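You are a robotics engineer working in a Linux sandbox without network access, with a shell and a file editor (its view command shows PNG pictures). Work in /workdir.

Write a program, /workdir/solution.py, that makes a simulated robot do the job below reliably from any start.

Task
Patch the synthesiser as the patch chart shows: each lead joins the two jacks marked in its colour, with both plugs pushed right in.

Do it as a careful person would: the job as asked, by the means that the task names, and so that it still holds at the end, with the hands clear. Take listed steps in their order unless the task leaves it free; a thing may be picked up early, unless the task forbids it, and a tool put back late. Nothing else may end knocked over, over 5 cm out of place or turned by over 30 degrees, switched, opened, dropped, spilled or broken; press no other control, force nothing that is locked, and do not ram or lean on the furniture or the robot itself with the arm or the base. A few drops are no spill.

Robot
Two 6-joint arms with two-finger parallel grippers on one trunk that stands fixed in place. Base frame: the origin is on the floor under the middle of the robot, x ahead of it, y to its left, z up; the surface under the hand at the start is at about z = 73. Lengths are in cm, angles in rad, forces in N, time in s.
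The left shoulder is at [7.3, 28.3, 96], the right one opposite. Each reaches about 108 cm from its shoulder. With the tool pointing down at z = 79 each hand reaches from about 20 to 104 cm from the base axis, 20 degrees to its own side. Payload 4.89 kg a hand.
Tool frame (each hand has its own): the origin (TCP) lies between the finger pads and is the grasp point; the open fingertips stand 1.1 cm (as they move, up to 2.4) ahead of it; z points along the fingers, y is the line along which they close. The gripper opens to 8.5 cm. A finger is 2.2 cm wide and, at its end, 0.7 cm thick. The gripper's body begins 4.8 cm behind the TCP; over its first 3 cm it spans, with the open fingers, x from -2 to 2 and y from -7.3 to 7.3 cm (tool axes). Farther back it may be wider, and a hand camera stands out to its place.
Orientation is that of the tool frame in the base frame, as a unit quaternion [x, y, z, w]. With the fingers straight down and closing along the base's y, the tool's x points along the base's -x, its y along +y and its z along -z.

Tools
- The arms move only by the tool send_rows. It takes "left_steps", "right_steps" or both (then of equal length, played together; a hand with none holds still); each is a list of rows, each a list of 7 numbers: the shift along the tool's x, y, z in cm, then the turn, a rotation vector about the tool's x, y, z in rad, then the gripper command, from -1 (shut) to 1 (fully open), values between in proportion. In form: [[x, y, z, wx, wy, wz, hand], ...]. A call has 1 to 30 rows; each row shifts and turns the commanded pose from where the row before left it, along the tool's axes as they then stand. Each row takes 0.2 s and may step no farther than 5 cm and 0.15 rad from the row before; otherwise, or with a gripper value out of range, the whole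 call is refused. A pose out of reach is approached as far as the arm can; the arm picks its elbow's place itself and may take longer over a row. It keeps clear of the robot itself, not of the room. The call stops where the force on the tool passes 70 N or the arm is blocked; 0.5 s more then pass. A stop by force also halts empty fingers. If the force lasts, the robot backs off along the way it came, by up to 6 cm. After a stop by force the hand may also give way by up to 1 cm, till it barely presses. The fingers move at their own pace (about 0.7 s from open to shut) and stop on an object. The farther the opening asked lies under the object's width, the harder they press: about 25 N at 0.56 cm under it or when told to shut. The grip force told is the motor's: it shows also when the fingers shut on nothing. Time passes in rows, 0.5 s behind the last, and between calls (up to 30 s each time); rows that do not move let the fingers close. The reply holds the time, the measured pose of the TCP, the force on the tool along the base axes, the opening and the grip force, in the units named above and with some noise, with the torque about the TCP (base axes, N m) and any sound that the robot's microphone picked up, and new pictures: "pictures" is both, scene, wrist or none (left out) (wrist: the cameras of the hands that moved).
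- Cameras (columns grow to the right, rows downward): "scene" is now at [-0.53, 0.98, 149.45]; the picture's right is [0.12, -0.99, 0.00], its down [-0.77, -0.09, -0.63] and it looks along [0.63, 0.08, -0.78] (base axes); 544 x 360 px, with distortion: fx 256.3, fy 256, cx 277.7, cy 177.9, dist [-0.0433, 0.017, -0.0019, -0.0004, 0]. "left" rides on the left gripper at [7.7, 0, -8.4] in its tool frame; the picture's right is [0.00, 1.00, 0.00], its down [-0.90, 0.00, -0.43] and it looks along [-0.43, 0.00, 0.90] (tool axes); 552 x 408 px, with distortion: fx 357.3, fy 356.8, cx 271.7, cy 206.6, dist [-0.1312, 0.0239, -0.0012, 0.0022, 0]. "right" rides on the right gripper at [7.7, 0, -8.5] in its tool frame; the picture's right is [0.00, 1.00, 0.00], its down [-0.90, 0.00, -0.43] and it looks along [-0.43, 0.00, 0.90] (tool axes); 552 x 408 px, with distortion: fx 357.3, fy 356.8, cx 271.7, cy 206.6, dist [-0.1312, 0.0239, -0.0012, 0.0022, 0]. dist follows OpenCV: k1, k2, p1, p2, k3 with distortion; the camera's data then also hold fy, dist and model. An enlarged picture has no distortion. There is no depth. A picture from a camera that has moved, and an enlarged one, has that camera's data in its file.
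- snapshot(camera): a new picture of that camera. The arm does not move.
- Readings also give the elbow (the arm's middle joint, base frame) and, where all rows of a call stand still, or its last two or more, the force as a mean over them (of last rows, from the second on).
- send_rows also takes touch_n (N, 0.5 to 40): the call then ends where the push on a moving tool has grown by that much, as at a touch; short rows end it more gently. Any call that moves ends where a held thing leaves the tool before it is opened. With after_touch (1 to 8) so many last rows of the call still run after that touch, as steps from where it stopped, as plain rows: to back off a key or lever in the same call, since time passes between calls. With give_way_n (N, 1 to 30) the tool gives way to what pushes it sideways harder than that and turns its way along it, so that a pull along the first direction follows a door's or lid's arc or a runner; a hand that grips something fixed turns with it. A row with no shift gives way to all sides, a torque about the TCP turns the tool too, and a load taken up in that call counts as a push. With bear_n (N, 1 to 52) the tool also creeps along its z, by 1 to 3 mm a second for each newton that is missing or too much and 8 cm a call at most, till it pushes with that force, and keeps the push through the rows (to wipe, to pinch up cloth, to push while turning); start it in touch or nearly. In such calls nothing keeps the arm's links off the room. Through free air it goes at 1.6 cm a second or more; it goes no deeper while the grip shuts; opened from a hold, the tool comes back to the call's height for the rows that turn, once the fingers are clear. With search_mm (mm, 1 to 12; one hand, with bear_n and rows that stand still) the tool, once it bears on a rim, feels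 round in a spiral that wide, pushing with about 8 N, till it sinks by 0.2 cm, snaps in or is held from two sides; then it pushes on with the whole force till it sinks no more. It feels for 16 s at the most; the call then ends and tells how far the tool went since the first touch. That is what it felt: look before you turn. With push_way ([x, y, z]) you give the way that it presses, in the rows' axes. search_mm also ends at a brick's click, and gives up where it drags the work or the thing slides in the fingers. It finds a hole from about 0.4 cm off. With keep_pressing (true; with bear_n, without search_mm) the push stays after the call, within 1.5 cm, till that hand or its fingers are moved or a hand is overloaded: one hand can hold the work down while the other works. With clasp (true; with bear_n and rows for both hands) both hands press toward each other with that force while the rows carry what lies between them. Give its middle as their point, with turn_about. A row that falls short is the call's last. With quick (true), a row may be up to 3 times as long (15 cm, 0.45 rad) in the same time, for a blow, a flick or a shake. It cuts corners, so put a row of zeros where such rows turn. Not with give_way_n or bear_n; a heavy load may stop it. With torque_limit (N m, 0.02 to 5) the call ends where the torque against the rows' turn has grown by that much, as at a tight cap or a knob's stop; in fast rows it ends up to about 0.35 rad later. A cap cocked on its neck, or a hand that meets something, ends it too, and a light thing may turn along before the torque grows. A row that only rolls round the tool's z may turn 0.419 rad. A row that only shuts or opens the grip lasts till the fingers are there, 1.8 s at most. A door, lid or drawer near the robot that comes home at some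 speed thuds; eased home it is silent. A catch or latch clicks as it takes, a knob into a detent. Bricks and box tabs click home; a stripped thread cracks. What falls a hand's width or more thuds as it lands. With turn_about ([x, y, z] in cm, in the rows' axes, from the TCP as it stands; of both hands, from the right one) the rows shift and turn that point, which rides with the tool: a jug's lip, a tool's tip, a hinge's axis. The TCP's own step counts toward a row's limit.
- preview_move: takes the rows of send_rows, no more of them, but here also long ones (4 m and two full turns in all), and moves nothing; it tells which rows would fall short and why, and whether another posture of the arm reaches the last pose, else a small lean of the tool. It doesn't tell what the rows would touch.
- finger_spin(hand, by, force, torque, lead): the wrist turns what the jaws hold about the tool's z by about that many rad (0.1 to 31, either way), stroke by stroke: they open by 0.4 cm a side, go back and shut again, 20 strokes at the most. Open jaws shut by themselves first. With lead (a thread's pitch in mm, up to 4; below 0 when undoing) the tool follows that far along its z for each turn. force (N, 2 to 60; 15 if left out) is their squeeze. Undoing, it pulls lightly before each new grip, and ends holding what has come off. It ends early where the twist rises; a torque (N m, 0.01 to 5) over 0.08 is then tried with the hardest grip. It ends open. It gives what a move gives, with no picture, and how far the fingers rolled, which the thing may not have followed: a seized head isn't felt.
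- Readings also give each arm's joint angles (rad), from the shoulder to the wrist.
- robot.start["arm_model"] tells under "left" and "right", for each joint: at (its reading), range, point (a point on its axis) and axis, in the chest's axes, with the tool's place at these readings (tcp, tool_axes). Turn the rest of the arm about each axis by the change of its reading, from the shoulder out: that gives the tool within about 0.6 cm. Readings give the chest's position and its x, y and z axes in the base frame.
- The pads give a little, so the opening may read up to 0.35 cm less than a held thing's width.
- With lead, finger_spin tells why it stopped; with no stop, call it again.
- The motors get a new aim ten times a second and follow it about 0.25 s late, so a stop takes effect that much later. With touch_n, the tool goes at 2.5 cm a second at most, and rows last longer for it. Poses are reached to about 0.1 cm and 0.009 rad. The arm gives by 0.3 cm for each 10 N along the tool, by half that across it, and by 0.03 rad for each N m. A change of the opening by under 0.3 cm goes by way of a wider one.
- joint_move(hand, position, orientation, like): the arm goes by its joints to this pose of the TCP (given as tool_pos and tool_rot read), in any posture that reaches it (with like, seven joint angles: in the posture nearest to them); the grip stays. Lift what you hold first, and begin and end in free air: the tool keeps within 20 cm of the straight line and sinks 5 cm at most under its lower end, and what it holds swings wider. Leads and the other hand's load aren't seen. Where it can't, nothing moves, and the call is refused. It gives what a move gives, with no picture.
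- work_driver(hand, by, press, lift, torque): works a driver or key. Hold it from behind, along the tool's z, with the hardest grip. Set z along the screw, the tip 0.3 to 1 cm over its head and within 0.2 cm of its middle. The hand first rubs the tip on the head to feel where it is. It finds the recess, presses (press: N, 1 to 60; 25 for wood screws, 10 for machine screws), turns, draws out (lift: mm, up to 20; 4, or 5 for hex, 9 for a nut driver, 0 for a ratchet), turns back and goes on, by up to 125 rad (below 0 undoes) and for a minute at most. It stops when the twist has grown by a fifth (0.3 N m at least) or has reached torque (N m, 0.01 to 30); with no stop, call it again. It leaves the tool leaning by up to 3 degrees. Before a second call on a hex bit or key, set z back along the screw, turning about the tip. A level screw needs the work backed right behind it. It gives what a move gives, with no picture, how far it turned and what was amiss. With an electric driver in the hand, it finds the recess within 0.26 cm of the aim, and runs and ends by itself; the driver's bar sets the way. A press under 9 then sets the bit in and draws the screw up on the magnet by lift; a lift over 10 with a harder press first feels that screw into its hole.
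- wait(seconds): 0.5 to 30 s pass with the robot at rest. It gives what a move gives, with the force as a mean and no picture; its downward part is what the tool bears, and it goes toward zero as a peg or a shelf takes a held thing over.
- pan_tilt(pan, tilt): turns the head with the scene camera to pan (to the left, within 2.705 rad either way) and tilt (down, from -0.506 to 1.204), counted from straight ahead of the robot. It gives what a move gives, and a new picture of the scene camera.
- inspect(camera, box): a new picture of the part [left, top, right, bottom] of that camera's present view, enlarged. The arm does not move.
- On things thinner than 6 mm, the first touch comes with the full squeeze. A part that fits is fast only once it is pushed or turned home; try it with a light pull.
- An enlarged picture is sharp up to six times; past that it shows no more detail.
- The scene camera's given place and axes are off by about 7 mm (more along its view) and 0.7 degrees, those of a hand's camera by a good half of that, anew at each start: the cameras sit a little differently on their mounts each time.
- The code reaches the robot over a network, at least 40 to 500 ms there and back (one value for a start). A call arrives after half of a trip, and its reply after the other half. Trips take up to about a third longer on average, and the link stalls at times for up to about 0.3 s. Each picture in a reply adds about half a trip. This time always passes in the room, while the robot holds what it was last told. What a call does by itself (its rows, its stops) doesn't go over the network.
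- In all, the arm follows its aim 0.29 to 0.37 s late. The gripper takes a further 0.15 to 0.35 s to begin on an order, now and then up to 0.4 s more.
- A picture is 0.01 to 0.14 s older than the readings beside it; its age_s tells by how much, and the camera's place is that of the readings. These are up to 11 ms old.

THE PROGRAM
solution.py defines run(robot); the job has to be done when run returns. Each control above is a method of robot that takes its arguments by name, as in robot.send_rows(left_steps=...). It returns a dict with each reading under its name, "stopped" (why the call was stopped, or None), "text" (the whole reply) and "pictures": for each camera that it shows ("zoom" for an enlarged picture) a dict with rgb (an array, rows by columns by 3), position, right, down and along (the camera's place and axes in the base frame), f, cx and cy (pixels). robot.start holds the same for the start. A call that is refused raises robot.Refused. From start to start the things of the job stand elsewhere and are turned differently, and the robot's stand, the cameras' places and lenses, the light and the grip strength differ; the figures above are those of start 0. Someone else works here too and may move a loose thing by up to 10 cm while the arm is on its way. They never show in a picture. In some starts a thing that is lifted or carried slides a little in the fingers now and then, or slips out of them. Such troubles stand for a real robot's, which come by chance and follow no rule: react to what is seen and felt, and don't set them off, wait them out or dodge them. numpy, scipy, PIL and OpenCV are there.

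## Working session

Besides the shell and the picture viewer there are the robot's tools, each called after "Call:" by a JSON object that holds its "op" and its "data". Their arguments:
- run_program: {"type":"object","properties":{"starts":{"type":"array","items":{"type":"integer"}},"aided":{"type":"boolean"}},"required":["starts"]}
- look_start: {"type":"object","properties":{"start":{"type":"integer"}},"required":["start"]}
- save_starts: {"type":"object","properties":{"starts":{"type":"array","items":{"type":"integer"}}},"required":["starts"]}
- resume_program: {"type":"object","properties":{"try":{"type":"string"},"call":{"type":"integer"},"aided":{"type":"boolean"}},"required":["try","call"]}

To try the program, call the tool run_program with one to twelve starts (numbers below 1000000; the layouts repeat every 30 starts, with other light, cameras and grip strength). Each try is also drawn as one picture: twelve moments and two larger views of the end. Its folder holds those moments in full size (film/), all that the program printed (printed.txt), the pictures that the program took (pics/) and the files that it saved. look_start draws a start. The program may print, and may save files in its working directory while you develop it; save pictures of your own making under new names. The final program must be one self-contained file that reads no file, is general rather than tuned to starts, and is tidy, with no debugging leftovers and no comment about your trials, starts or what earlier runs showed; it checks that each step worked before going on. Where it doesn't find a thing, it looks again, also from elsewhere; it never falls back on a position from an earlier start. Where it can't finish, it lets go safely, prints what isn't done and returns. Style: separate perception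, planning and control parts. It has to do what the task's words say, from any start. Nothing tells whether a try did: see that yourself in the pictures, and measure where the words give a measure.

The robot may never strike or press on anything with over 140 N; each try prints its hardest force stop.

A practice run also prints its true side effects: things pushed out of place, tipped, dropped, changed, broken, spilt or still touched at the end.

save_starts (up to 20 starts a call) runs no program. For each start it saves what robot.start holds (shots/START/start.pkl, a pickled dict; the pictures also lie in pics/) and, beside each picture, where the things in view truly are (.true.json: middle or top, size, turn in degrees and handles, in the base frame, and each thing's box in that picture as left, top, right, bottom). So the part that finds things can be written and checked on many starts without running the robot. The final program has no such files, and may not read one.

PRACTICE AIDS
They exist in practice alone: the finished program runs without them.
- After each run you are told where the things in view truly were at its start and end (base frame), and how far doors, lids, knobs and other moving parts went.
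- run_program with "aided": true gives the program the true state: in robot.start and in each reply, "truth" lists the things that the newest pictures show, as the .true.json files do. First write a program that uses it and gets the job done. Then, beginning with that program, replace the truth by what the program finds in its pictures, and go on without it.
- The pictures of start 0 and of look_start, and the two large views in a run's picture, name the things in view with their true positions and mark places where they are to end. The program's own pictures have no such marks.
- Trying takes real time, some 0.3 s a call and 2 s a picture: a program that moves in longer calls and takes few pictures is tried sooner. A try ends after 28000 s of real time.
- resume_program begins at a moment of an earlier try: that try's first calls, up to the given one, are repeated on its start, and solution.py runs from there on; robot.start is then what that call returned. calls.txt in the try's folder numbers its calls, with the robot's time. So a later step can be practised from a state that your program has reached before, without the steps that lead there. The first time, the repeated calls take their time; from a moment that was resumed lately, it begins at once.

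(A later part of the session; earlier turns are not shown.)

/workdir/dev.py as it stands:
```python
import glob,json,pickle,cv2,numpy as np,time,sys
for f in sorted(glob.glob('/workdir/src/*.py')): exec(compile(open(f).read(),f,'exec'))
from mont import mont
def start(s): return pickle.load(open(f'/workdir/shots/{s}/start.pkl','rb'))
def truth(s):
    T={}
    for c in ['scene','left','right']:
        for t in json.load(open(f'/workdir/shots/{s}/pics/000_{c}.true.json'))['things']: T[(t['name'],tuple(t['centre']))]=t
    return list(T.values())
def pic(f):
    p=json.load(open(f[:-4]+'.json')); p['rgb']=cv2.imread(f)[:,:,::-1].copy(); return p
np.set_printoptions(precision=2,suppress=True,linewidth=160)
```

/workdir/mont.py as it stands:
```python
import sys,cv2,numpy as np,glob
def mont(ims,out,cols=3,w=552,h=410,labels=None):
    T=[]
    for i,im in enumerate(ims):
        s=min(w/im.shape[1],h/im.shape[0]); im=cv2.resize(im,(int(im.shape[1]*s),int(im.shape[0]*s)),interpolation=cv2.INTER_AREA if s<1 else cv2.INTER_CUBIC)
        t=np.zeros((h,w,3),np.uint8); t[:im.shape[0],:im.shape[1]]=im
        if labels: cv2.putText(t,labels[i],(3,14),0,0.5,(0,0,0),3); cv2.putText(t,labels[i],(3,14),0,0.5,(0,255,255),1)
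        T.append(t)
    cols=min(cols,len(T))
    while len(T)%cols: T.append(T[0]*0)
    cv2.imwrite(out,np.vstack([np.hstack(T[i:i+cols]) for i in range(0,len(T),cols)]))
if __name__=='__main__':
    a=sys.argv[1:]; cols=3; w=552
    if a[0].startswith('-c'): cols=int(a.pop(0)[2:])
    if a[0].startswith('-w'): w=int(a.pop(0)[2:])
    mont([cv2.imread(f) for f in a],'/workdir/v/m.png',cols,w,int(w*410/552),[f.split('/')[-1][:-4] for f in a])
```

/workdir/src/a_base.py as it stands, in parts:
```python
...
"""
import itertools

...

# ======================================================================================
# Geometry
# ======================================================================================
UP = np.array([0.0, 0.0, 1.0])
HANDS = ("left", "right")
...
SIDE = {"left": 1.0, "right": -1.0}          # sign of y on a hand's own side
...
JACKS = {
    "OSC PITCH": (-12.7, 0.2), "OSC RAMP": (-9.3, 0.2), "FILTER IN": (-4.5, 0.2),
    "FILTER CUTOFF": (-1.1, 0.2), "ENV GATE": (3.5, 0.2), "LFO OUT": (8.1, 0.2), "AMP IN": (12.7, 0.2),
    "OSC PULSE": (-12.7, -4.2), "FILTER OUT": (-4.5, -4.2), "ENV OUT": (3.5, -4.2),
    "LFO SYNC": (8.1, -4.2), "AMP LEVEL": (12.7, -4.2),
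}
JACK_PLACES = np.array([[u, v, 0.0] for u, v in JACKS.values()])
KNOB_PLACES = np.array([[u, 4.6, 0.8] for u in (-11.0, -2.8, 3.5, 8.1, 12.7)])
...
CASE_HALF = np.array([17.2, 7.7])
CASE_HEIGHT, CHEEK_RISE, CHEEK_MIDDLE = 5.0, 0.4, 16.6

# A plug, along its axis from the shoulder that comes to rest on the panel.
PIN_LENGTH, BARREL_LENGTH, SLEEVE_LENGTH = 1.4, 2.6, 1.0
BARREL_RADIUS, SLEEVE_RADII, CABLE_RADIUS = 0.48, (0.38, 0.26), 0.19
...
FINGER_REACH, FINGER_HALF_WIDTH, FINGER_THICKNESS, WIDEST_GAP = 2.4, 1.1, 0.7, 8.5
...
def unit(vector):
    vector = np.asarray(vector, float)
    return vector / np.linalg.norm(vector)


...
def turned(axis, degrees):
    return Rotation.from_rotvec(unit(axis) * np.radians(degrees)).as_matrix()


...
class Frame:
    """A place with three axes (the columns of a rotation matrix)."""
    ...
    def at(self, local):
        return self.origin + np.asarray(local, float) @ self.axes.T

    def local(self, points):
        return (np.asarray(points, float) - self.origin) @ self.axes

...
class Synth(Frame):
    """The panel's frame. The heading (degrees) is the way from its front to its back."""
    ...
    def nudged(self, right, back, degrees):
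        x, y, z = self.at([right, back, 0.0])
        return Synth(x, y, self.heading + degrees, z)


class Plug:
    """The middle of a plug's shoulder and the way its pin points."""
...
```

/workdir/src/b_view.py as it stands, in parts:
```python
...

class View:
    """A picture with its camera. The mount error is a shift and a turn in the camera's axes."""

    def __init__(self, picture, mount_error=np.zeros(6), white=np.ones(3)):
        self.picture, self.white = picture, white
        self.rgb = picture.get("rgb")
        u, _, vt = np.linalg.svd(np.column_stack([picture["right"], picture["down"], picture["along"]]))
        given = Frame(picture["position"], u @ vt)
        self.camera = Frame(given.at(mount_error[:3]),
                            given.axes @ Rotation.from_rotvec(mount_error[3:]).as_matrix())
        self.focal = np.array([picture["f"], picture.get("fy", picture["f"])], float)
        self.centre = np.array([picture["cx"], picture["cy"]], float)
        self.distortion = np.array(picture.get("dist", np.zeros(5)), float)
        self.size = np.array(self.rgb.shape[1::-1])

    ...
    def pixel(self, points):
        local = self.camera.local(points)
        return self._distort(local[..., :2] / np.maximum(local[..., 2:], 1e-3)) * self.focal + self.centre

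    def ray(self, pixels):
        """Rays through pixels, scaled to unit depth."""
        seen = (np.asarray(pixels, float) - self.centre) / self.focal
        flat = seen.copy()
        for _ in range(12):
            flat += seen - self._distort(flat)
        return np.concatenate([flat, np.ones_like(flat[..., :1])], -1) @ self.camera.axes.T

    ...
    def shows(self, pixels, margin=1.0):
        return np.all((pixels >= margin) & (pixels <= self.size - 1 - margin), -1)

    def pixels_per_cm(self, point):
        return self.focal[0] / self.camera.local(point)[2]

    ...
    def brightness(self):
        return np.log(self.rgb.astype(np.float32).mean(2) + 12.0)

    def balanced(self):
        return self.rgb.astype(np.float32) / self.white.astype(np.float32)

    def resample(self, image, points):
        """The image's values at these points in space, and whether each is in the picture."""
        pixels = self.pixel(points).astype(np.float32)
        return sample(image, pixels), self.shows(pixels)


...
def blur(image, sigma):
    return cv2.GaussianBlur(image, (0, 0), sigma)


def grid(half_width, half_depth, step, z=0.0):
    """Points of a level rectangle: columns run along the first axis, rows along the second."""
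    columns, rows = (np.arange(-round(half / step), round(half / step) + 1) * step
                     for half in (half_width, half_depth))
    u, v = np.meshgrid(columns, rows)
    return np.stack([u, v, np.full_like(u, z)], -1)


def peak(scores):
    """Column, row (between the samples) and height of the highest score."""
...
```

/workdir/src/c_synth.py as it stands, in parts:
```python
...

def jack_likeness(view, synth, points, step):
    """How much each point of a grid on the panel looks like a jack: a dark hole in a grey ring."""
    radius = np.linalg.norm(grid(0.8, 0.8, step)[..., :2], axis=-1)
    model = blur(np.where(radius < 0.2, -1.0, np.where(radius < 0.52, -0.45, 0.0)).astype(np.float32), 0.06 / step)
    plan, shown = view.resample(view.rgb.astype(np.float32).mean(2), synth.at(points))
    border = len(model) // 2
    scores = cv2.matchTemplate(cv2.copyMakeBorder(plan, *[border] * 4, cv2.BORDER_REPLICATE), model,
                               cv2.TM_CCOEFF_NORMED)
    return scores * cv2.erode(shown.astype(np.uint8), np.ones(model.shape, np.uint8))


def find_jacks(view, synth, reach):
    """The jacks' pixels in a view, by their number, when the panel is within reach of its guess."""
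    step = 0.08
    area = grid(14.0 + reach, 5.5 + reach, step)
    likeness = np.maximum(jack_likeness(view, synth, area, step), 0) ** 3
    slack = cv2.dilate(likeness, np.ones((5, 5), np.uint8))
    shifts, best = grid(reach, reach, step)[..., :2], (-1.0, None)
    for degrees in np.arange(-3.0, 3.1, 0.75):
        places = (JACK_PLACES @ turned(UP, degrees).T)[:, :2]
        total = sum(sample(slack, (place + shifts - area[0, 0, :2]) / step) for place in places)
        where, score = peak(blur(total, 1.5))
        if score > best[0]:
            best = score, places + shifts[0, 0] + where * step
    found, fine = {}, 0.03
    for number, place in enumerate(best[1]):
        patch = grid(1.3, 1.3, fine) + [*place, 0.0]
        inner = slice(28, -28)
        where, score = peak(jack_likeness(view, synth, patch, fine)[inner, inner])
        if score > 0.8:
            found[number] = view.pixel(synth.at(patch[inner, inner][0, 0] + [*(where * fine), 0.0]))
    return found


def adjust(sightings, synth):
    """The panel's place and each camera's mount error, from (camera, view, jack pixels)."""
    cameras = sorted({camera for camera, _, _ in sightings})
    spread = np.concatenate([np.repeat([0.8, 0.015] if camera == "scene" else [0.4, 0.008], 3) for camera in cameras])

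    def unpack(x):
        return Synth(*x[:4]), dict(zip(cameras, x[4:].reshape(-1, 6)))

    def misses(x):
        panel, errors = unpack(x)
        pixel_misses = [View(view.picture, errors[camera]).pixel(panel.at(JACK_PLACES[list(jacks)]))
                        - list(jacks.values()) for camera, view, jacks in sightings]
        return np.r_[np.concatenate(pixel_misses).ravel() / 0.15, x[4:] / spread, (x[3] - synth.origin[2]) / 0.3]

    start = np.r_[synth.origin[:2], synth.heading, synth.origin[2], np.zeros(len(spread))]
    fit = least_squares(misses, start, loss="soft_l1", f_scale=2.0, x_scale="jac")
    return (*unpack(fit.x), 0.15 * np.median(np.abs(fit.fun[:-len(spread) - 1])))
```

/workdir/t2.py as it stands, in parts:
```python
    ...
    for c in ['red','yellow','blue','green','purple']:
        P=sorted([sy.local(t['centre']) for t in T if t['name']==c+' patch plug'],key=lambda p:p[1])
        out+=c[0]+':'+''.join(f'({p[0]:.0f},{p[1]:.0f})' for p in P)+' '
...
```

```bash
cd /workdir && python3 - <<'E'
import re
s=open('src/b_view.py').read()
s=s.replace('''    def balanced(self):
        return self.rgb.astype(np.float32) / self.white.astype(np.float32)
''','''    def likeness(self, colour):
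        """How much of each pixel has a lead's colour, from 0 to 1."""
        lowest, highest, saturation = COLOURS[colour]
        hue, strength, value = cv2.split(cv2.cvtColor((self.rgb / self.white).astype(np.float32), cv2.COLOR_RGB2HSV))
        outside = np.abs((hue - (lowest + highest) / 2 + 180) % 360 - 180) - (highest - lowest) / 2
        return np.clip(1 - outside / 6, 0, 1) * np.clip(strength * value / (value + 0.08) / saturation, 0, 1)
''')
s=s.replace('''class View:''','''# Range of hue (degrees) and saturation of each colour, once the table is made grey.
COLOURS = {"red": (-10, 8, 0.62), "yellow": (44, 68, 0.66), "green": (115, 150, 0.46),
           "blue": (211, 234, 0.56), "purple": (256, 285, 0.46)}


class View:''')
s=s.replace('white=np.ones(3)','white=np.full(3, 150.0)')
s=s.replace('''    """A picture with its camera. The mount error is a shift and a turn in the camera's axes."""''','''    """A picture with its camera. The mount error is a shift and a turn in the camera's axes;
    white is the table's colour as this camera shows it."""''')
open('src/b_view.py','w').write(s)
s=open('src/c_synth.py').read()
s=s.replace('''def jack_likeness(''','''def table_colour(view, synth):
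    """The colour of the grey table around the synthesiser."""
    area = grid(26.0, 14.0, 0.5, -CASE_HEIGHT)
    colours, shown = view.resample(view.rgb, synth.at(area))
    colours = colours[shown & np.any(np.abs(area[..., :2]) > CASE_HALF + 3.5, -1)].astype(float)
    pale = colours.min(1) >= 0.7 * np.percentile(colours.min(1), 90)
    return np.median(colours[pale], 0)


def jack_likeness(''')
open('src/c_synth.py','w').write(s)
E
cat >> dev.py <<'E'
def survey(s,run='013'):
    D=pickle.load(open(f'/workdir/runs/{run}_start{s}/views.pkl','rb'))
    o,h,err=pickle.load(open(f'/workdir/runs/{run}_start{s}/cal.pkl','rb')); sy=Synth(o[0],o[1],h,o[2])
    W={h:table_colour(View(D['near',h]),sy) for h in HANDS}; W['scene']=table_colour(View(D['scene']),sy); err['scene']=np.zeros(6)
    V={k:View(p,err[c],W[c]) for k,p in D.items() for c in [k[1] if isinstance(k,tuple) else 'scene']}
    return sy,V
E
cat > t6.py <<'E'
from dev import *
from scipy.optimize import least_squares
patch={'red':('OSC RAMP','FILTER IN'),'yellow':('FILTER OUT','AMP IN'),'blue':('FILTER CUTOFF','ENV OUT'),'green':('OSC PITCH','LFO OUT'),'purple':('OSC PULSE','ENV GATE')}
for s in [1,4,11,14]:
    sy,V=survey(s); obs=[]
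    def blobs(v,c,r):
        m=(v.likeness(c)>0.45).astype(np.uint8); m=cv2.morphologyEx(m,cv2.MORPH_OPEN,cv2.getStructuringElement(cv2.MORPH_ELLIPSE,(r,r)))
        n,l,st,ce=cv2.connectedComponentsWithStats(m); return ce[1:],st[1:,4]
    B={k:{c:blobs(V[k],c,r)[0] for c in patch} for k,r in [('chart',11),(('front','left'),7),(('front','right'),7)]}
    def pts(x,names):
        ax=turned(UP,x[3])@turned([1,0,0],x[4]); return sy.at(x[:3]+(np.array([[JACKS[n][0]*x[5],JACKS[n][1]*x[6],0] for n in names]))@ax.T)
    def res(x):
        out=[]
        for k in B:
            for c,n in patch.items():
                for p in V[k].pixel(pts(x,n))+(x[7:9] if k=='chart' else 0):
                    d=B[k][c]-p
                    out+=list(d[np.argmin(np.linalg.norm(d,axis=1))]) if len(d) else [0,0]
        return np.array(out)
    best=None
    for u0 in (-6,0,6,12):
      for v0 in (25,30,35,40):
        for z0 in (8,12):
            f=least_squares(res,[u0,v0,z0,0,75,1.1,1.1,0,0],loss='cauchy',f_scale=5,max_nfev=25)
            if best is None or f.cost<best.cost: best=f
    f=least_squares(res,best.x,loss='cauchy',f_scale=1)
    print(s,f.x,np.median(np.abs(f.fun)))
    ax=turned(UP,f.x[3])@turned([1,0,0],f.x[4])
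    g=grid(22,20,0.1)[::-1]; im,_=V['chart'].resample(V['chart'].rgb,sy.at(f.x[:3]+g@ax.T)); im2,_=V['front','left'].resample(V['front','left'].rgb,sy.at(f.x[:3]+g@ax.T))
    cv2.imwrite(f'v/c{s}.png',np.hstack([im,im2])[:,:,::-1])
E
python3 t6.py; python3 mont.py -c2 -w882 v/c1.png v/c11.png
```

```text
1 [14.15 42.17 11.38  0.67 59.3   1.23  1.23 -9.31 -0.02] 0.23994177065952726
4 [ 14.43  36.33  11.45   1.95  59.47   1.22   1.23 -13.57  -3.4 ] 0.18825847702819942
11 [ 5.23 35.15 11.47 -2.23 61.33  1.21  1.22  2.53 -0.67] 0.21404593517149806
14 [ 5.46 42.38 11.39 -5.67 60.47  1.22  1.22  0.59 11.4 ] 0.26696036425025227
```

View /workdir/v/m.png

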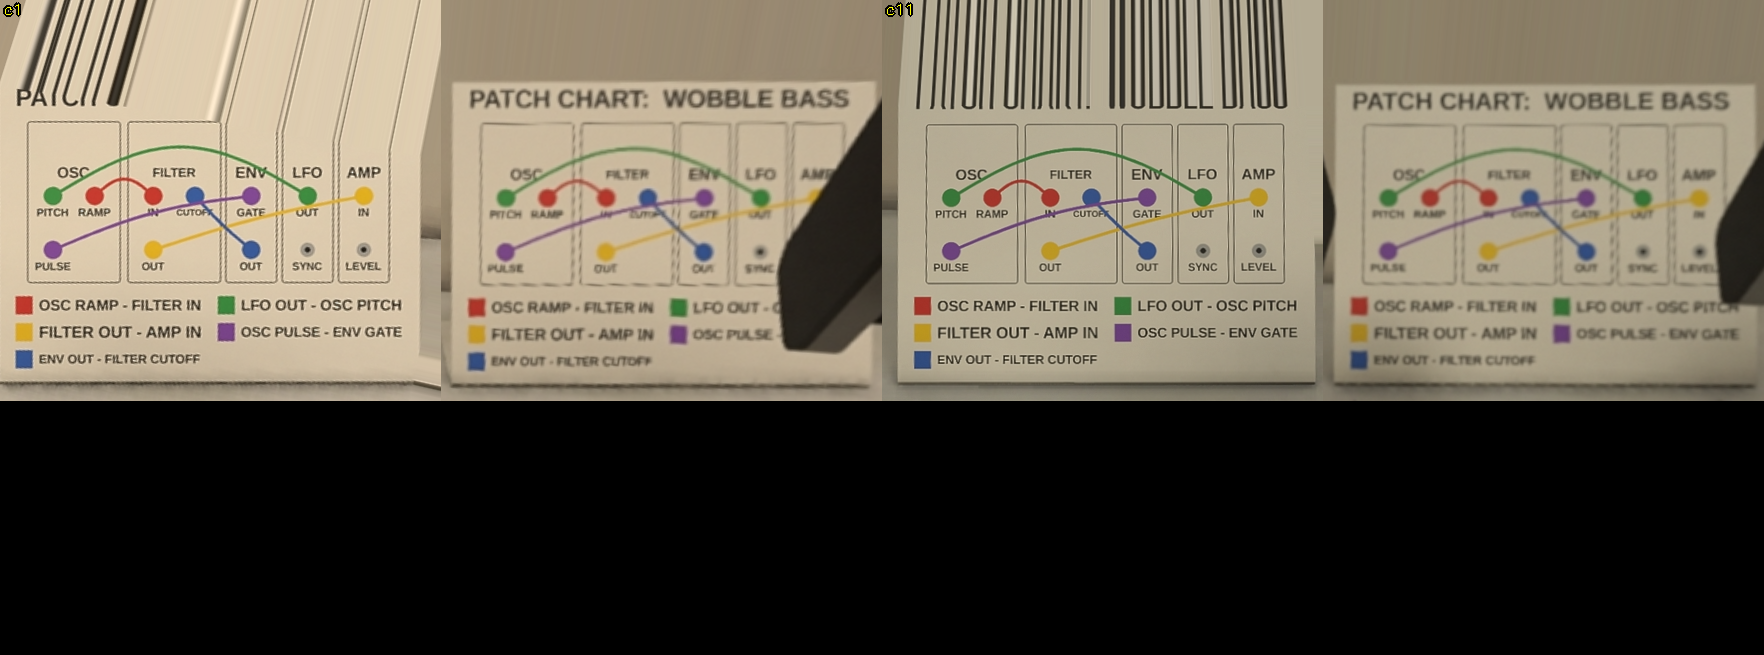

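```bash
cd /workdir && python3 - <<'E'
s=open('src/b_view.py').read()
s=s.replace('''    def likeness(self, colour):
        """How much of each pixel has a lead's colour, from 0 to 1."""
        lowest, highest, saturation = COLOURS[colour]
        hue, strength, value = cv2.split(cv2.cvtColor((self.rgb / self.white).astype(np.float32), cv2.COLOR_RGB2HSV))
        outside = np.abs((hue - (lowest + highest) / 2 + 180) % 360 - 180) - (highest - lowest) / 2
        return np.clip(1 - outside / 6, 0, 1) * np.clip(strength * value / (value + 0.08) / saturation, 0, 1)
''','''    @functools.cached_property
    def likeness(self):
        """For each lead's colour, how much of each pixel has it, from 0 to 1."""
        hue, saturation, value = cv2.split(cv2.cvtColor((self.rgb / self.white).astype(np.float32), cv2.COLOR_RGB2HSV))
        saturation *= value / (value + 0.08)
        maps = {}
        for colour, (lowest, highest, full) in COLOURS.items():
            outside = np.abs((hue - (lowest + highest) / 2 + 180) % 360 - 180) - (highest - lowest) / 2
            maps[colour] = np.clip(1 - outside / 6, 0, 1) * np.clip(saturation / full, 0, 1)
        return maps

    def coloured(self, but=None):
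        """How much of each pixel has the colour of any lead, but for one."""
        return np.max([likeness for colour, likeness in self.likeness.items() if colour != but], 0)
''')
open('src/b_view.py','w').write(s)
s=open('src/a_base.py').read()
s=s.replace('import itertools','import functools\nimport itertools')
s=s.replace('''# A plug, along''','''# The chart leans back; its diagram is the panel enlarged. Its sheet, from the diagram's middle:
CHART_SCALE, CHART_SLOPE, CHART_HEIGHT = 1.22, 60.0, 16.4
CHART_SHEET = np.array([[-21.0, -18.5, -3.0], [21.3, 11.8, 0.0]])

# A plug, along''')
open('src/a_base.py','w').write(s)
E
cat >> src/c_synth.py <<'E'


class PanelPrint:
    """What is printed on the panel, learnt from views of it, to find the panel again by."""

    STEP, HALF = 0.1, (15.5, 7.0)

    def __init__(self, views, synth):
        area = grid(*self.HALF, self.STEP)
        plans = [self._ink(view, synth, area) for view in views]
        seen = sum(clear for _, clear in plans)
        self.known = ((seen > 0) & (area[..., 1] < KNOB_PLACES[0, 1] - 1.5)).astype(np.float32)
        self.ink = sum(ink for ink, _ in plans) / np.maximum(seen, 1) * self.known

    @staticmethod
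    def _ink(view, synth, area):
        """The print as seen from above, and where neither a lead nor a finger hides it."""
        plan, shown = view.resample(view.brightness(), synth.at(area))
        coloured, _ = view.resample(view.coloured(), synth.at(area))
        paper = cv2.morphologyEx(plan, cv2.MORPH_CLOSE, np.ones((13, 13), np.uint8))
        clear = shown & (coloured < 0.3) & (paper > np.log(0.6 * view.white.mean()))
        clear = cv2.erode(clear.astype(np.float32), np.ones((7, 7), np.uint8))
        ink = np.clip(paper - plan, 0.0, 0.7) * clear
        return (blur(ink, 1.0) - blur(ink, 6.0)) * clear, clear

    def _match(self, view, synth, reach):
        ink, clear = self._ink(view, synth, grid(self.HALF[0] + reach, self.HALF[1] + reach, self.STEP))
        shared, ours, theirs = (cv2.matchTemplate(image, model, cv2.TM_CCORR) for image, model in
                                ((ink, self.ink), (clear, self.ink ** 2), (ink ** 2, self.known)))
        enough = ours > 0.12 * np.sum(self.ink ** 2)
        place, score = peak(enough * shared / np.sqrt(np.maximum(ours * theirs, 1e-6)))
        return score, synth.nudged(*(place * self.STEP - reach), 0.0)

    def find(self, view, synth, reach):
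        """The panel in a view, within reach of its guess and a few degrees; None if it isn't."""
        score, synth = max((self._match(view, synth.nudged(0, 0, degrees), reach) for degrees in range(-4, 5)),
                           key=lambda match: match[0])
        if score < 0.5:
            return None
        area = grid(*self.HALF, self.STEP)
        ink, clear = self._ink(view, synth, area)
        weight = clear * self.known
        gain = np.sum(ink * self.ink) / np.sum(weight * self.ink ** 2)

        def misses(x):
            back = ((area - [x[0], x[1], 0.0]) @ turned(UP, x[2]) - area[0, 0])[..., :2] / self.STEP
            model = map_coordinates(self.ink, [back[..., 1][weight > 0], back[..., 0][weight > 0]], order=1)
            return gain * model - ink[weight > 0]

        return synth.nudged(*least_squares(misses, np.zeros(3), loss="soft_l1", f_scale=0.05, max_nfev=12).x)


def find_free_jack(view, synth, name):
    """The middle of a jack's hole near where it should be; None if it can't be seen."""
    step = 0.03
    patch = grid(1.3, 1.3, step) + [*JACKS[name], 0.0]
    inner = slice(28, -28)
    where, score = peak(jack_likeness(view, synth, patch, step)[inner, inner])
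    return synth.at(patch[inner, inner][0, 0] + [*(where * step), 0.0]) if score > 0.8 else None


# ======================================================================================
# Perception: the chart
# ======================================================================================

def find_chart(view, synth):
    """The frame of the chart's diagram: where the layout of the jacks covers the most discs."""
    area = synth.at(grid(40.0, 25.0, 0.3, CHART_HEIGHT - CASE_HEIGHT) + [0.0, 40.0, 0.0])
    scale, coloured = view.pixels_per_cm(area.mean((0, 1))), view.coloured()
    discs = np.clip(blur(coloured, 0.5 * scale) - blur(coloured, 1.5 * scale), 0.0, 0.4)
    best = -1.0, None
    for degrees in np.arange(-24.0, 24.1, 2.0):
        axes = synth.axes @ turned(UP, degrees) @ turned([1, 0, 0], CHART_SLOPE)
        total = sum(view.resample(discs, area + axes @ (CHART_SCALE * place))[0] for place in JACK_PLACES)
        row, column = np.unravel_index(np.argmax(blur(total, 1.0)), total.shape)
        best = max(best, (total[row, column], Frame(area[row, column], axes)), key=lambda found: found[0])
    return best[1]


def read_chart(view, chart):
    """The two jacks of each colour; None unless the whole diagram is seen and makes sense."""
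    patch = {}
    for name, place in zip(JACKS, CHART_SCALE * JACK_PLACES):
        paper, shown = view.resample(view.brightness(), chart.at(place + grid(1.8, 1.8, 0.2)))
        if not shown.all() or np.median(paper) < np.log(0.55 * view.white.mean()):
            return None
        for colour, likeness in view.likeness.items():
            if view.resample(likeness, chart.at(place + grid(0.4, 0.4, 0.2)))[0].mean() > 0.55:
                patch.setdefault(colour, []).append(name)
    return patch if patch and all(len(names) == 2 for names in patch.values()) else None
E
python3 - <<'E'
s=open('/workdir/src/a_base.py').read()
s=s.replace('from scipy.optimize','from scipy.ndimage import map_coordinates\nfrom scipy.optimize')
open('/workdir/src/a_base.py','w').write(s)
s=open('/workdir/src/c_synth.py').read()
old=s[s.index('    found, fine = {}, 0.03'):s.index('def adjust')]
s=s.replace(old,'''    holes = [find_hole(view, synth, place) for place in best[1]]
    return {number: view.pixel(hole) for number, hole in enumerate(holes) if hole is not None}


''')
old=s[s.index('def find_free_jack'):s.index('# ======================================================================================\n# Perception: the chart')]
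s=s.replace(old,'')
s=s.replace('def find_jacks(','''def find_hole(view, synth, place):
    """The middle of a free jack near this place on the panel; None if none is seen."""
    step, inner = 0.03, slice(28, -28)
    patch = grid(1.3, 1.3, step) + [*place, 0.0]
    where, score = peak(jack_likeness(view, synth, patch, step)[inner, inner])
    return synth.at(patch[inner, inner][0, 0] + [*(where * step), 0.0]) if score > 0.8 else None


def find_jacks(''')
open('/workdir/src/c_synth.py','w').write(s)
E
cat > src/d_plug.py <<'E'


# ======================================================================================
# Perception: plugs and cables
# ======================================================================================

PLUG_LENGTH = BARREL_LENGTH + SLEEVE_LENGTH


def plug_cover(along, aside, slant, softness):
    """How much of a plug's coloured part lies on a line of sight that passes its axis at this
    place and distance. Slant is the cotangent of the angle between the line and the axis."""
    def inside(depth):
        return 0.5 + 0.5 * np.tanh(depth / softness)

    bulge = slant * np.sqrt(np.maximum(BARREL_RADIUS ** 2 - aside ** 2, 0.0) + 1e-3)
    barrel = inside(BARREL_RADIUS - aside) * inside(bulge - along) * inside(along + BARREL_LENGTH + bulge)
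    radius = np.interp(-along, [BARREL_LENGTH, PLUG_LENGTH], SLEEVE_RADII)
    return np.maximum(barrel, inside(radius - aside) * inside(-along - BARREL_LENGTH / 2))


def spot_plugs(view, colour, plane, half_size, turns):
    """Plugs that seem to lie in a plane, best first, each with its score. Turns (degrees, from
    the plane's first axis) are the ways in which the pin may point."""
    step = 0.16
    area, window = grid(*half_size, step), grid(2.7, 2.7, step)
    plan, _ = view.resample(view.likeness[colour], plane.at(area))
    border = len(window) // 2
    plan = cv2.copyMakeBorder(plan, *[border] * 4, cv2.BORDER_CONSTANT)
    best, best_turn = np.zeros(area.shape[:2], np.float32), np.zeros(area.shape[:2])
    for degrees in turns:
        along, aside, _ = np.moveaxis(window @ turned(UP, degrees), -1, 0)
        along, aside = along - BARREL_LENGTH / 2, np.abs(aside)
        region = ((aside < 1.1) & (along < 1.0) & (along > -PLUG_LENGTH - 0.2)).astype(np.float32)
        cover = plug_cover(along, aside, 0.0, 0.15).astype(np.float32) * region
        scores = (2 * cv2.matchTemplate(plan, cover, cv2.TM_CCORR)
                  / (cv2.matchTemplate(plan ** 2, region, cv2.TM_CCORR) + np.sum(cover ** 2)))
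        best_turn[scores > best] = degrees
        best = np.maximum(best, scores)
    found = []
    while len(found) < 4 and best.max() > 0.8:
        spot = np.unravel_index(np.argmax(best), best.shape)
        axis = plane.axes @ turned(UP, best_turn[spot])[:, 0]
        found.append((best[spot], Plug(plane.at(area[spot]) + axis * BARREL_LENGTH / 2, axis)))
        best[np.linalg.norm(area - area[spot], axis=-1) < 3.0] = 0.0
    return found


class Outline:
    """The lines of sight around a plug in one view, with how much of its colour each shows."""

    def __init__(self, view, colour, plug, softness, holder):
        scale = view.pixels_per_cm(plug.middle)
        ends = view.pixel([plug.along(0.7), plug.along(-PLUG_LENGTH)])
        margin, stride = (BARREL_RADIUS + 0.2 + 3 * softness) * scale, max(int(softness * scale * 0.8), 1)
        low = np.clip(ends.min(0) - margin, 0, view.size).astype(int)
        high = np.clip(ends.max(0) + margin, 0, view.size).astype(int)
        columns, rows = np.mgrid[low[0]:high[0]:stride, low[1]:high[1]:stride].reshape(2, -1)
        self.eye, self.rays = view.camera.origin, view.ray(np.column_stack([columns, rows]))
        self.rays /= np.linalg.norm(self.rays, axis=1, keepdims=True)
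        self.softness = max(softness, 1.2 / scale)
        along, aside, _ = self._passes(plug)
        usable = (along > 0.1 - PLUG_LENGTH) & (along < 0.7 + softness) & (aside < margin / scale)
        usable &= view.coloured(but=colour)[rows, columns] < 0.4
        if holder is not None:
            usable &= ~self._behind_fingers(plug, holder)
        self.rays = self.rays[usable]
        self.seen = blur(view.likeness[colour], max(0.8 * softness * scale, 0.3))[rows, columns][usable]

    def _passes(self, plug):
        normal, offset = np.cross(plug.axis, self.rays), self.eye - plug.shoulder
        cosine, sine = self.rays @ plug.axis, np.linalg.norm(normal, axis=1)
        along = (offset @ plug.axis - cosine * (self.rays @ offset)) / sine ** 2
        return along, np.abs(normal @ offset) / sine, np.abs(cosine) / sine

    def _behind_fingers(self, plug, holder):
        distances = np.linalg.norm(plug.middle - self.eye) - np.linspace(0.0, 2.0, 9)
        x, y, z = np.moveaxis(np.abs(holder.local(self.eye + distances[:, None, None] * self.rays)), -1, 0)
        return np.any((x < FINGER_HALF_WIDTH + 0.1) & (y < 1.3) & (z < FINGER_REACH + 0.1), 0)

    def cover(self, plug):
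        return plug_cover(*self._passes(plug), self.softness)

    def agreement(self, plug):
        cover = self.cover(plug)
        return 2 * cover @ self.seen / (cover @ cover + self.seen @ self.seen + 1.0)


def fit_plug(views, colour, guess, shift_spread, tilt_spread, holder=None):
    """The plug near a guess that fits its outline in all views, and how well (up to 1) it fits
    the worst. The spreads (along x, y, z of the base; as slopes) tell how good the guess is."""
    sideways = np.linalg.svd(guess.axis[None])[2][1:]

    def plug_at(x):
        axis = unit(guess.axis + x[3:] @ sideways)
        return Plug(guess.middle + x[:3] + axis * BARREL_LENGTH / 2, axis)

    def misses(x):
        plug = plug_at(x)
        return np.concatenate([(outline.cover(plug) - outline.seen) / 0.3 for outline in outlines]
                              + [3 * x[:3] / shift_spread, 3 * (plug.axis - guess.axis) / tilt_spread])

    x = np.zeros(5)
    for softness in (0.3, 0.12, 0.05):
        outlines = [Outline(view, colour, plug_at(x), softness, holder) for view in views]
        x = least_squares(misses, x, loss=robust_but_for_last(6), x_scale=[1, 1, 1, 0.5, 0.5], max_nfev=15,
                          xtol=1e-3).x
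    return plug_at(x), min(outline.agreement(plug_at(x)) for outline in outlines)


def robust_but_for_last(count):
    """A loss for least_squares that forgives outliers, but not in the last residuals."""
    def loss(squares):
        values = np.array([2 * (np.sqrt(1 + squares) - 1), (1 + squares) ** -0.5, -0.5 * (1 + squares) ** -1.5])
        values[:, -count:] = squares[-count:], np.ones(count), np.zeros(count)
        return values
    return loss
E
cat > t7.py <<'E'
from dev import *
ims=[]
for s in [1,4,11,14]:
    sy,V=survey(s)
    t=time.time(); ch=find_chart(V['chart'],sy); print(s,sy.local(ch.origin),read_chart(V['chart'],ch),round(time.time()-t,2))
    ch=find_chart(V['scene'],sy); print('  wide',sy.local(ch.origin),read_chart(V['scene'],ch) is not None)
    P=PanelPrint([V['front',h] for h in HANDS],sy)
    ims.append(np.repeat(np.clip(128+P.ink[::-1]*400,0,255).astype(np.uint8)[...,None],3,2))
    for k in V:
        if isinstance(k,tuple):
            t=time.time(); f=P.find(V[k],sy.nudged(0.8,-0.6,1.3),2.0)
            print('  ',k,None if f is None else (sy.local(f.origin)*10,round(f.heading-sy.heading,2)),round(P._match(V[k],sy,1.)[0],2),round(time.time()-t,2))
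    T=truth(s)
    for h in HANDS:
        v=V['near',h]
        for c in COLOURS:
            t=time.time()
            F=spot_plugs(v,c,Frame(sy.at([-SIDE[h]*22,4,-4.5]),sy.axes),(30,36),range(0,360,10))
            out=[]
            for sc,p in F:
                q,ag=fit_plug([v],c,p,np.array([1,1,.05]),np.array([.3,.3,.03]))
                tr=[np.array(x['centre']) for x in T if x['name']==c+' patch plug']
                e=min([np.linalg.norm(q.along(-1.1)-x) for x in tr])
                out.append(f'{sc:.2f}/{ag:.2f} {sy.local(q.middle)[:2].round(0)} e={e:.2f}')
            if out: print('   ',h,c,out,round(time.time()-t,2))
mont(ims,'v/m.png',2,900,420)
E
python3 t7.py
```

```text
1 [12.9 42.4 11.4] {'green': ['OSC PITCH', 'LFO OUT'], 'red': ['OSC RAMP', 'FILTER IN'], 'blue': ['FILTER CUTOFF', 'ENV OUT'], 'purple': ['ENV GATE', 'OSC PULSE'], 'yellow': ['AMP IN', 'FILTER OUT']} 2.0
  wide [12.9 43.  11.4] False
   ('near', 'left') (array([-0.25,  0.2 ,  0.  ]), np.float64(0.3)) 0.95 0.55
   ('near', 'right') (array([-0.03,  0.16,  0.  ]), np.float64(0.3)) 0.93 0.49
   ('front', 'left') (array([-0.11,  0.07,  0.  ]), np.float64(0.3)) 0.97 0.45
   ('front', 'right') (array([ 0.04, -0.01,  0.  ]), np.float64(0.3)) 0.97 0.47
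   ('side', 'left') (array([-0.13,  0.23,  0.  ]), np.float64(0.3)) 0.94 0.49
   ('side', 'right') (array([0.14, 0.09, 0.  ]), np.float64(0.3)) 0.92 0.51
    left red ['0.99/0.99 [-26.  -2.] e=0.11', '0.97/0.00 [-21.  39.] e=8.48', '0.92/0.96 [-22.  30.] e=1.10', '0.88/0.00 [-21.  36.] e=5.04'] 0.51
    left yellow ['0.99/0.99 [-22.   2.] e=0.13', '0.96/0.00 [-15.  39.] e=4.94', '0.91/0.90 [-16.  32.] e=1.81', '0.87/0.00 [-16.  36.] e=1.51'] 0.46
    right red ['0.81/0.85 [37. 10.] e=61.73'] 0.37
    right green ['0.98/0.99 [15. -9.] e=0.11', '0.98/0.98 [ 44. -13.] e=0.19'] 0.36
    right blue ['0.96/0.99 [22. 26.] e=0.08', '0.81/0.90 [21. 25.] e=1.96', '0.81/0.74 [11. 11.] e=19.24'] 0.61
    right purple ['0.98/0.99 [28. -9.] e=0.10', '0.97/0.99 [27. 24.] e=0.12', '0.83/0.93 [27. 23.] e=1.61'] 0.5
4 [13.2 37.3 11.4] None 1.78
  wide [12.9 37.6 11.4] False
   ('near', 'left') (array([0.04, 0.42, 0.  ]), np.float64(0.3)) 0.93 0.65
   ('near', 'right') (array([0.05, 0.19, 0.  ]), np.float64(0.3)) 0.9 0.67
   ('front', 'left') (array([-0.11,  0.02,  0.  ]), np.float64(0.3)) 0.96 0.43
   ('front', 'right') (array([0.08, 0.29, 0.  ]), np.float64(0.3)) 0.91 0.51
   ('side', 'left') (array([-0.23, -0.01,  0.  ]), np.float64(0.3)) 0.9 0.51
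   ('side', 'right') (array([0.17, 0.23, 0.  ]), np.float64(0.3)) 0.9 0.46
    left red ['0.97/0.99 [-26.  -4.] e=0.06', '0.96/0.99 [-17.  27.] e=0.05', '0.81/0.92 [-17.  26.] e=1.66'] 0.45
    left yellow ['0.99/0.99 [-13. -13.] e=0.05', '0.97/0.99 [-13.  19.] e=0.08', '0.83/0.93 [-13.  18.] e=1.56'] 0.66
    left blue ['0.95/0.99 [  6. -18.] e=0.06', '0.80/0.76 [  8. -12.] e=6.92', '0.80/0.85 [-3. 30.] e=23.04'] 0.82
    right yellow ['0.97/0.00 [-7. 39.] e=20.53', '0.93/0.92 [-6. 34.] e=15.88'] 0.44
    right green ['0.99/0.99 [ 19. -20.] e=0.06', '0.98/0.99 [19. 12.] e=0.07', '0.81/0.92 [19. 11.] e=1.52'] 0.67
    right blue ['0.97/0.99 [14. 13.] e=0.06', '0.96/1.00 [  6. -18.] e=0.07'] 0.47
    right purple ['0.98/0.99 [ 29. -18.] e=0.06', '0.97/0.99 [28. 15.] e=0.06', '0.82/0.92 [28. 13.] e=1.71'] 0.71
11 [ 5.4 35.5 11.4] {'green': ['OSC PITCH', 'LFO OUT'], 'red': ['OSC RAMP', 'FILTER IN'], 'blue': ['FILTER CUTOFF', 'ENV OUT'], 'purple': ['ENV GATE', 'OSC PULSE'], 'yellow': ['AMP IN', 'FILTER OUT']} 2.67
  wide [ 5.4 35.8 11.4] False
   ('near', 'left') (array([-0.17,  0.06,  0.  ]), np.float64(-0.0)) 0.95 0.92
   ('near', 'right') (array([ 0.03, -0.17,  0.  ]), np.float64(0.3)) 0.95 0.62
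   ('front', 'left') (array([-0.06, -0.04,  0.  ]), np.float64(0.3)) 0.96 0.51
   ('front', 'right') (array([-0.02,  0.1 ,  0.  ]), np.float64(0.3)) 0.97 0.52
   ('side', 'left') (array([-0.11,  0.06,  0.  ]), np.float64(0.3)) 0.94 0.59
   ('side', 'right') (array([0.31, 0.07, 0.  ]), np.float64(0.3)) 0.95 0.68
    left red ['1.00/1.00 [-15. -12.] e=0.12', '0.98/0.99 [-14.  21.] e=0.15', '0.81/0.95 [-14.  20.] e=1.26', '0.80/0.92 [-15. -11.] e=1.46'] 0.89
    left yellow ['0.98/0.99 [ -7. -14.] e=0.13', '0.97/0.98 [-8. 19.] e=0.10', '0.84/0.94 [-8. 17.] e=1.66'] 0.82
    right yellow ['0.95/0.99 [ -7. -14.] e=0.10', '0.84/0.75 [-7. -9.] e=5.59'] 0.54
    right green ['0.98/1.00 [ 25. -18.] e=0.08', '0.98/0.99 [27. 14.] e=0.07'] 0.49
    right blue ['0.99/0.99 [ 20. -13.] e=0.09', '0.99/0.99 [20. 19.] e=0.07', '0.82/0.94 [20. 18.] e=1.54'] 0.82
    right purple ['0.99/0.99 [ 27. -10.] e=0.11', '0.98/0.99 [31. 22.] e=0.08', '0.83/0.92 [30. 21.] e=1.73'] 0.87
14 [ 5.1 40.  11.4] {'green': ['OSC PITCH', 'LFO OUT'], 'red': ['OSC RAMP', 'FILTER IN'], 'blue': ['FILTER CUTOFF', 'ENV OUT'], 'purple': ['ENV GATE', 'OSC PULSE'], 'yellow': ['AMP IN', 'FILTER OUT']} 2.44
  wide [ 4.8 40.3 11.4] True
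   ('near', 'left') (array([0.14, 0.43, 0.  ]), np.float64(0.3)) 0.95 0.49
   ('near', 'right') (array([-0.09,  0.12,  0.  ]), np.float64(0.3)) 0.95 0.44
   ('front', 'left') (array([-0.32,  0.07,  0.  ]), np.float64(0.3)) 0.96 0.52
   ('front', 'right') (array([0.19, 0.01, 0.  ]), np.float64(0.3)) 0.96 0.48
   ('side', 'left') (array([-0.19,  0.33,  0.  ]), np.float64(0.3)) 0.94 0.56
   ('side', 'right') (array([-0.01,  0.26,  0.  ]), np.float64(-0.01)) 0.86 0.58
    left red ['0.98/0.99 [-26.   8.] e=0.13', '0.82/0.00 [-21.  39.] e=1.96'] 0.33
    left yellow ['0.97/0.99 [-22.  -5.] e=0.13', '0.96/0.99 [-19.  28.] e=0.07', '0.85/0.93 [-19.  26.] e=1.69'] 0.49
    right green ['0.99/1.00 [ 22. -14.] e=32.67', '0.97/0.99 [21. 18.] e=0.07', '0.81/0.94 [21. 17.] e=1.36'] 0.53
    right blue ['0.98/0.99 [19. -5.] e=0.12', '0.98/0.99 [28. 26.] e=0.13', '0.83/0.92 [27. 25.] e=1.86'] 0.51
    right purple ['0.96/0.99 [28.  2.] e=0.20', '0.80/0.00 [31. 39.] e=4.50', '0.80/0.88 [29.  3.] e=1.85'] 0.5
```

```bash
cd /workdir && python3 - <<'E'
from dev import *
st=start(0)
for h in HANDS:
    m=st['arm_model'][h]; print(h,{k:v for k,v in m.items() if k!='joints'})
    for j in m['joints']: print('  ',j)
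print([k for k in st])
E
grep -l preview runs/*/solution.py; grep -h -i -A3 "preview" runs/*/printed.txt | head -20
```

```text
left {'at': [-0.09652, 0.02758, 0.0, 1.75109, 1.77867, 1.57045, -0.09652], 'range': [[-2.96706, 2.96706], [-1.65806, 1.95477], [0.0, 0.0], [0.03491, 2.86234], [-1.15192, 4.76475], [-2.96706, 2.96706], [-3.05433, 3.05433]], 'point': [[6.0, 42.0, 0.0], [7.33, 28.26, 0.0], [7.33, 28.26, 0.0], [7.24, 41.42, 42.48], [45.41, 45.11, 34.39], [46.64, 32.47, 34.39], [56.59, 33.43, 24.39]], 'axis': [[0.0, 0.0, -1.0], [-0.0964, 0.9953, 0.0], [0.0, 0.0, 0.0], [-0.0964, 0.9953, 0.0], [0.0964, -0.9953, 0.0], [0.9953, 0.0964, 0.0], [-0.0001, 0.0003, 1.0]], 'slides': [False, False, False, False, False, False, False], 'tcp': [56.59, 33.43, 10.19], 'tool_axes': [[-1.0, -0.0001, -0.0001], [-0.0001, 1.0, -0.0003], [0.0001, -0.0003, -1.0]]}Traceback (most recent call last):
  File "<stdin>", line 5, in <module>
KeyError: 'joints'
```

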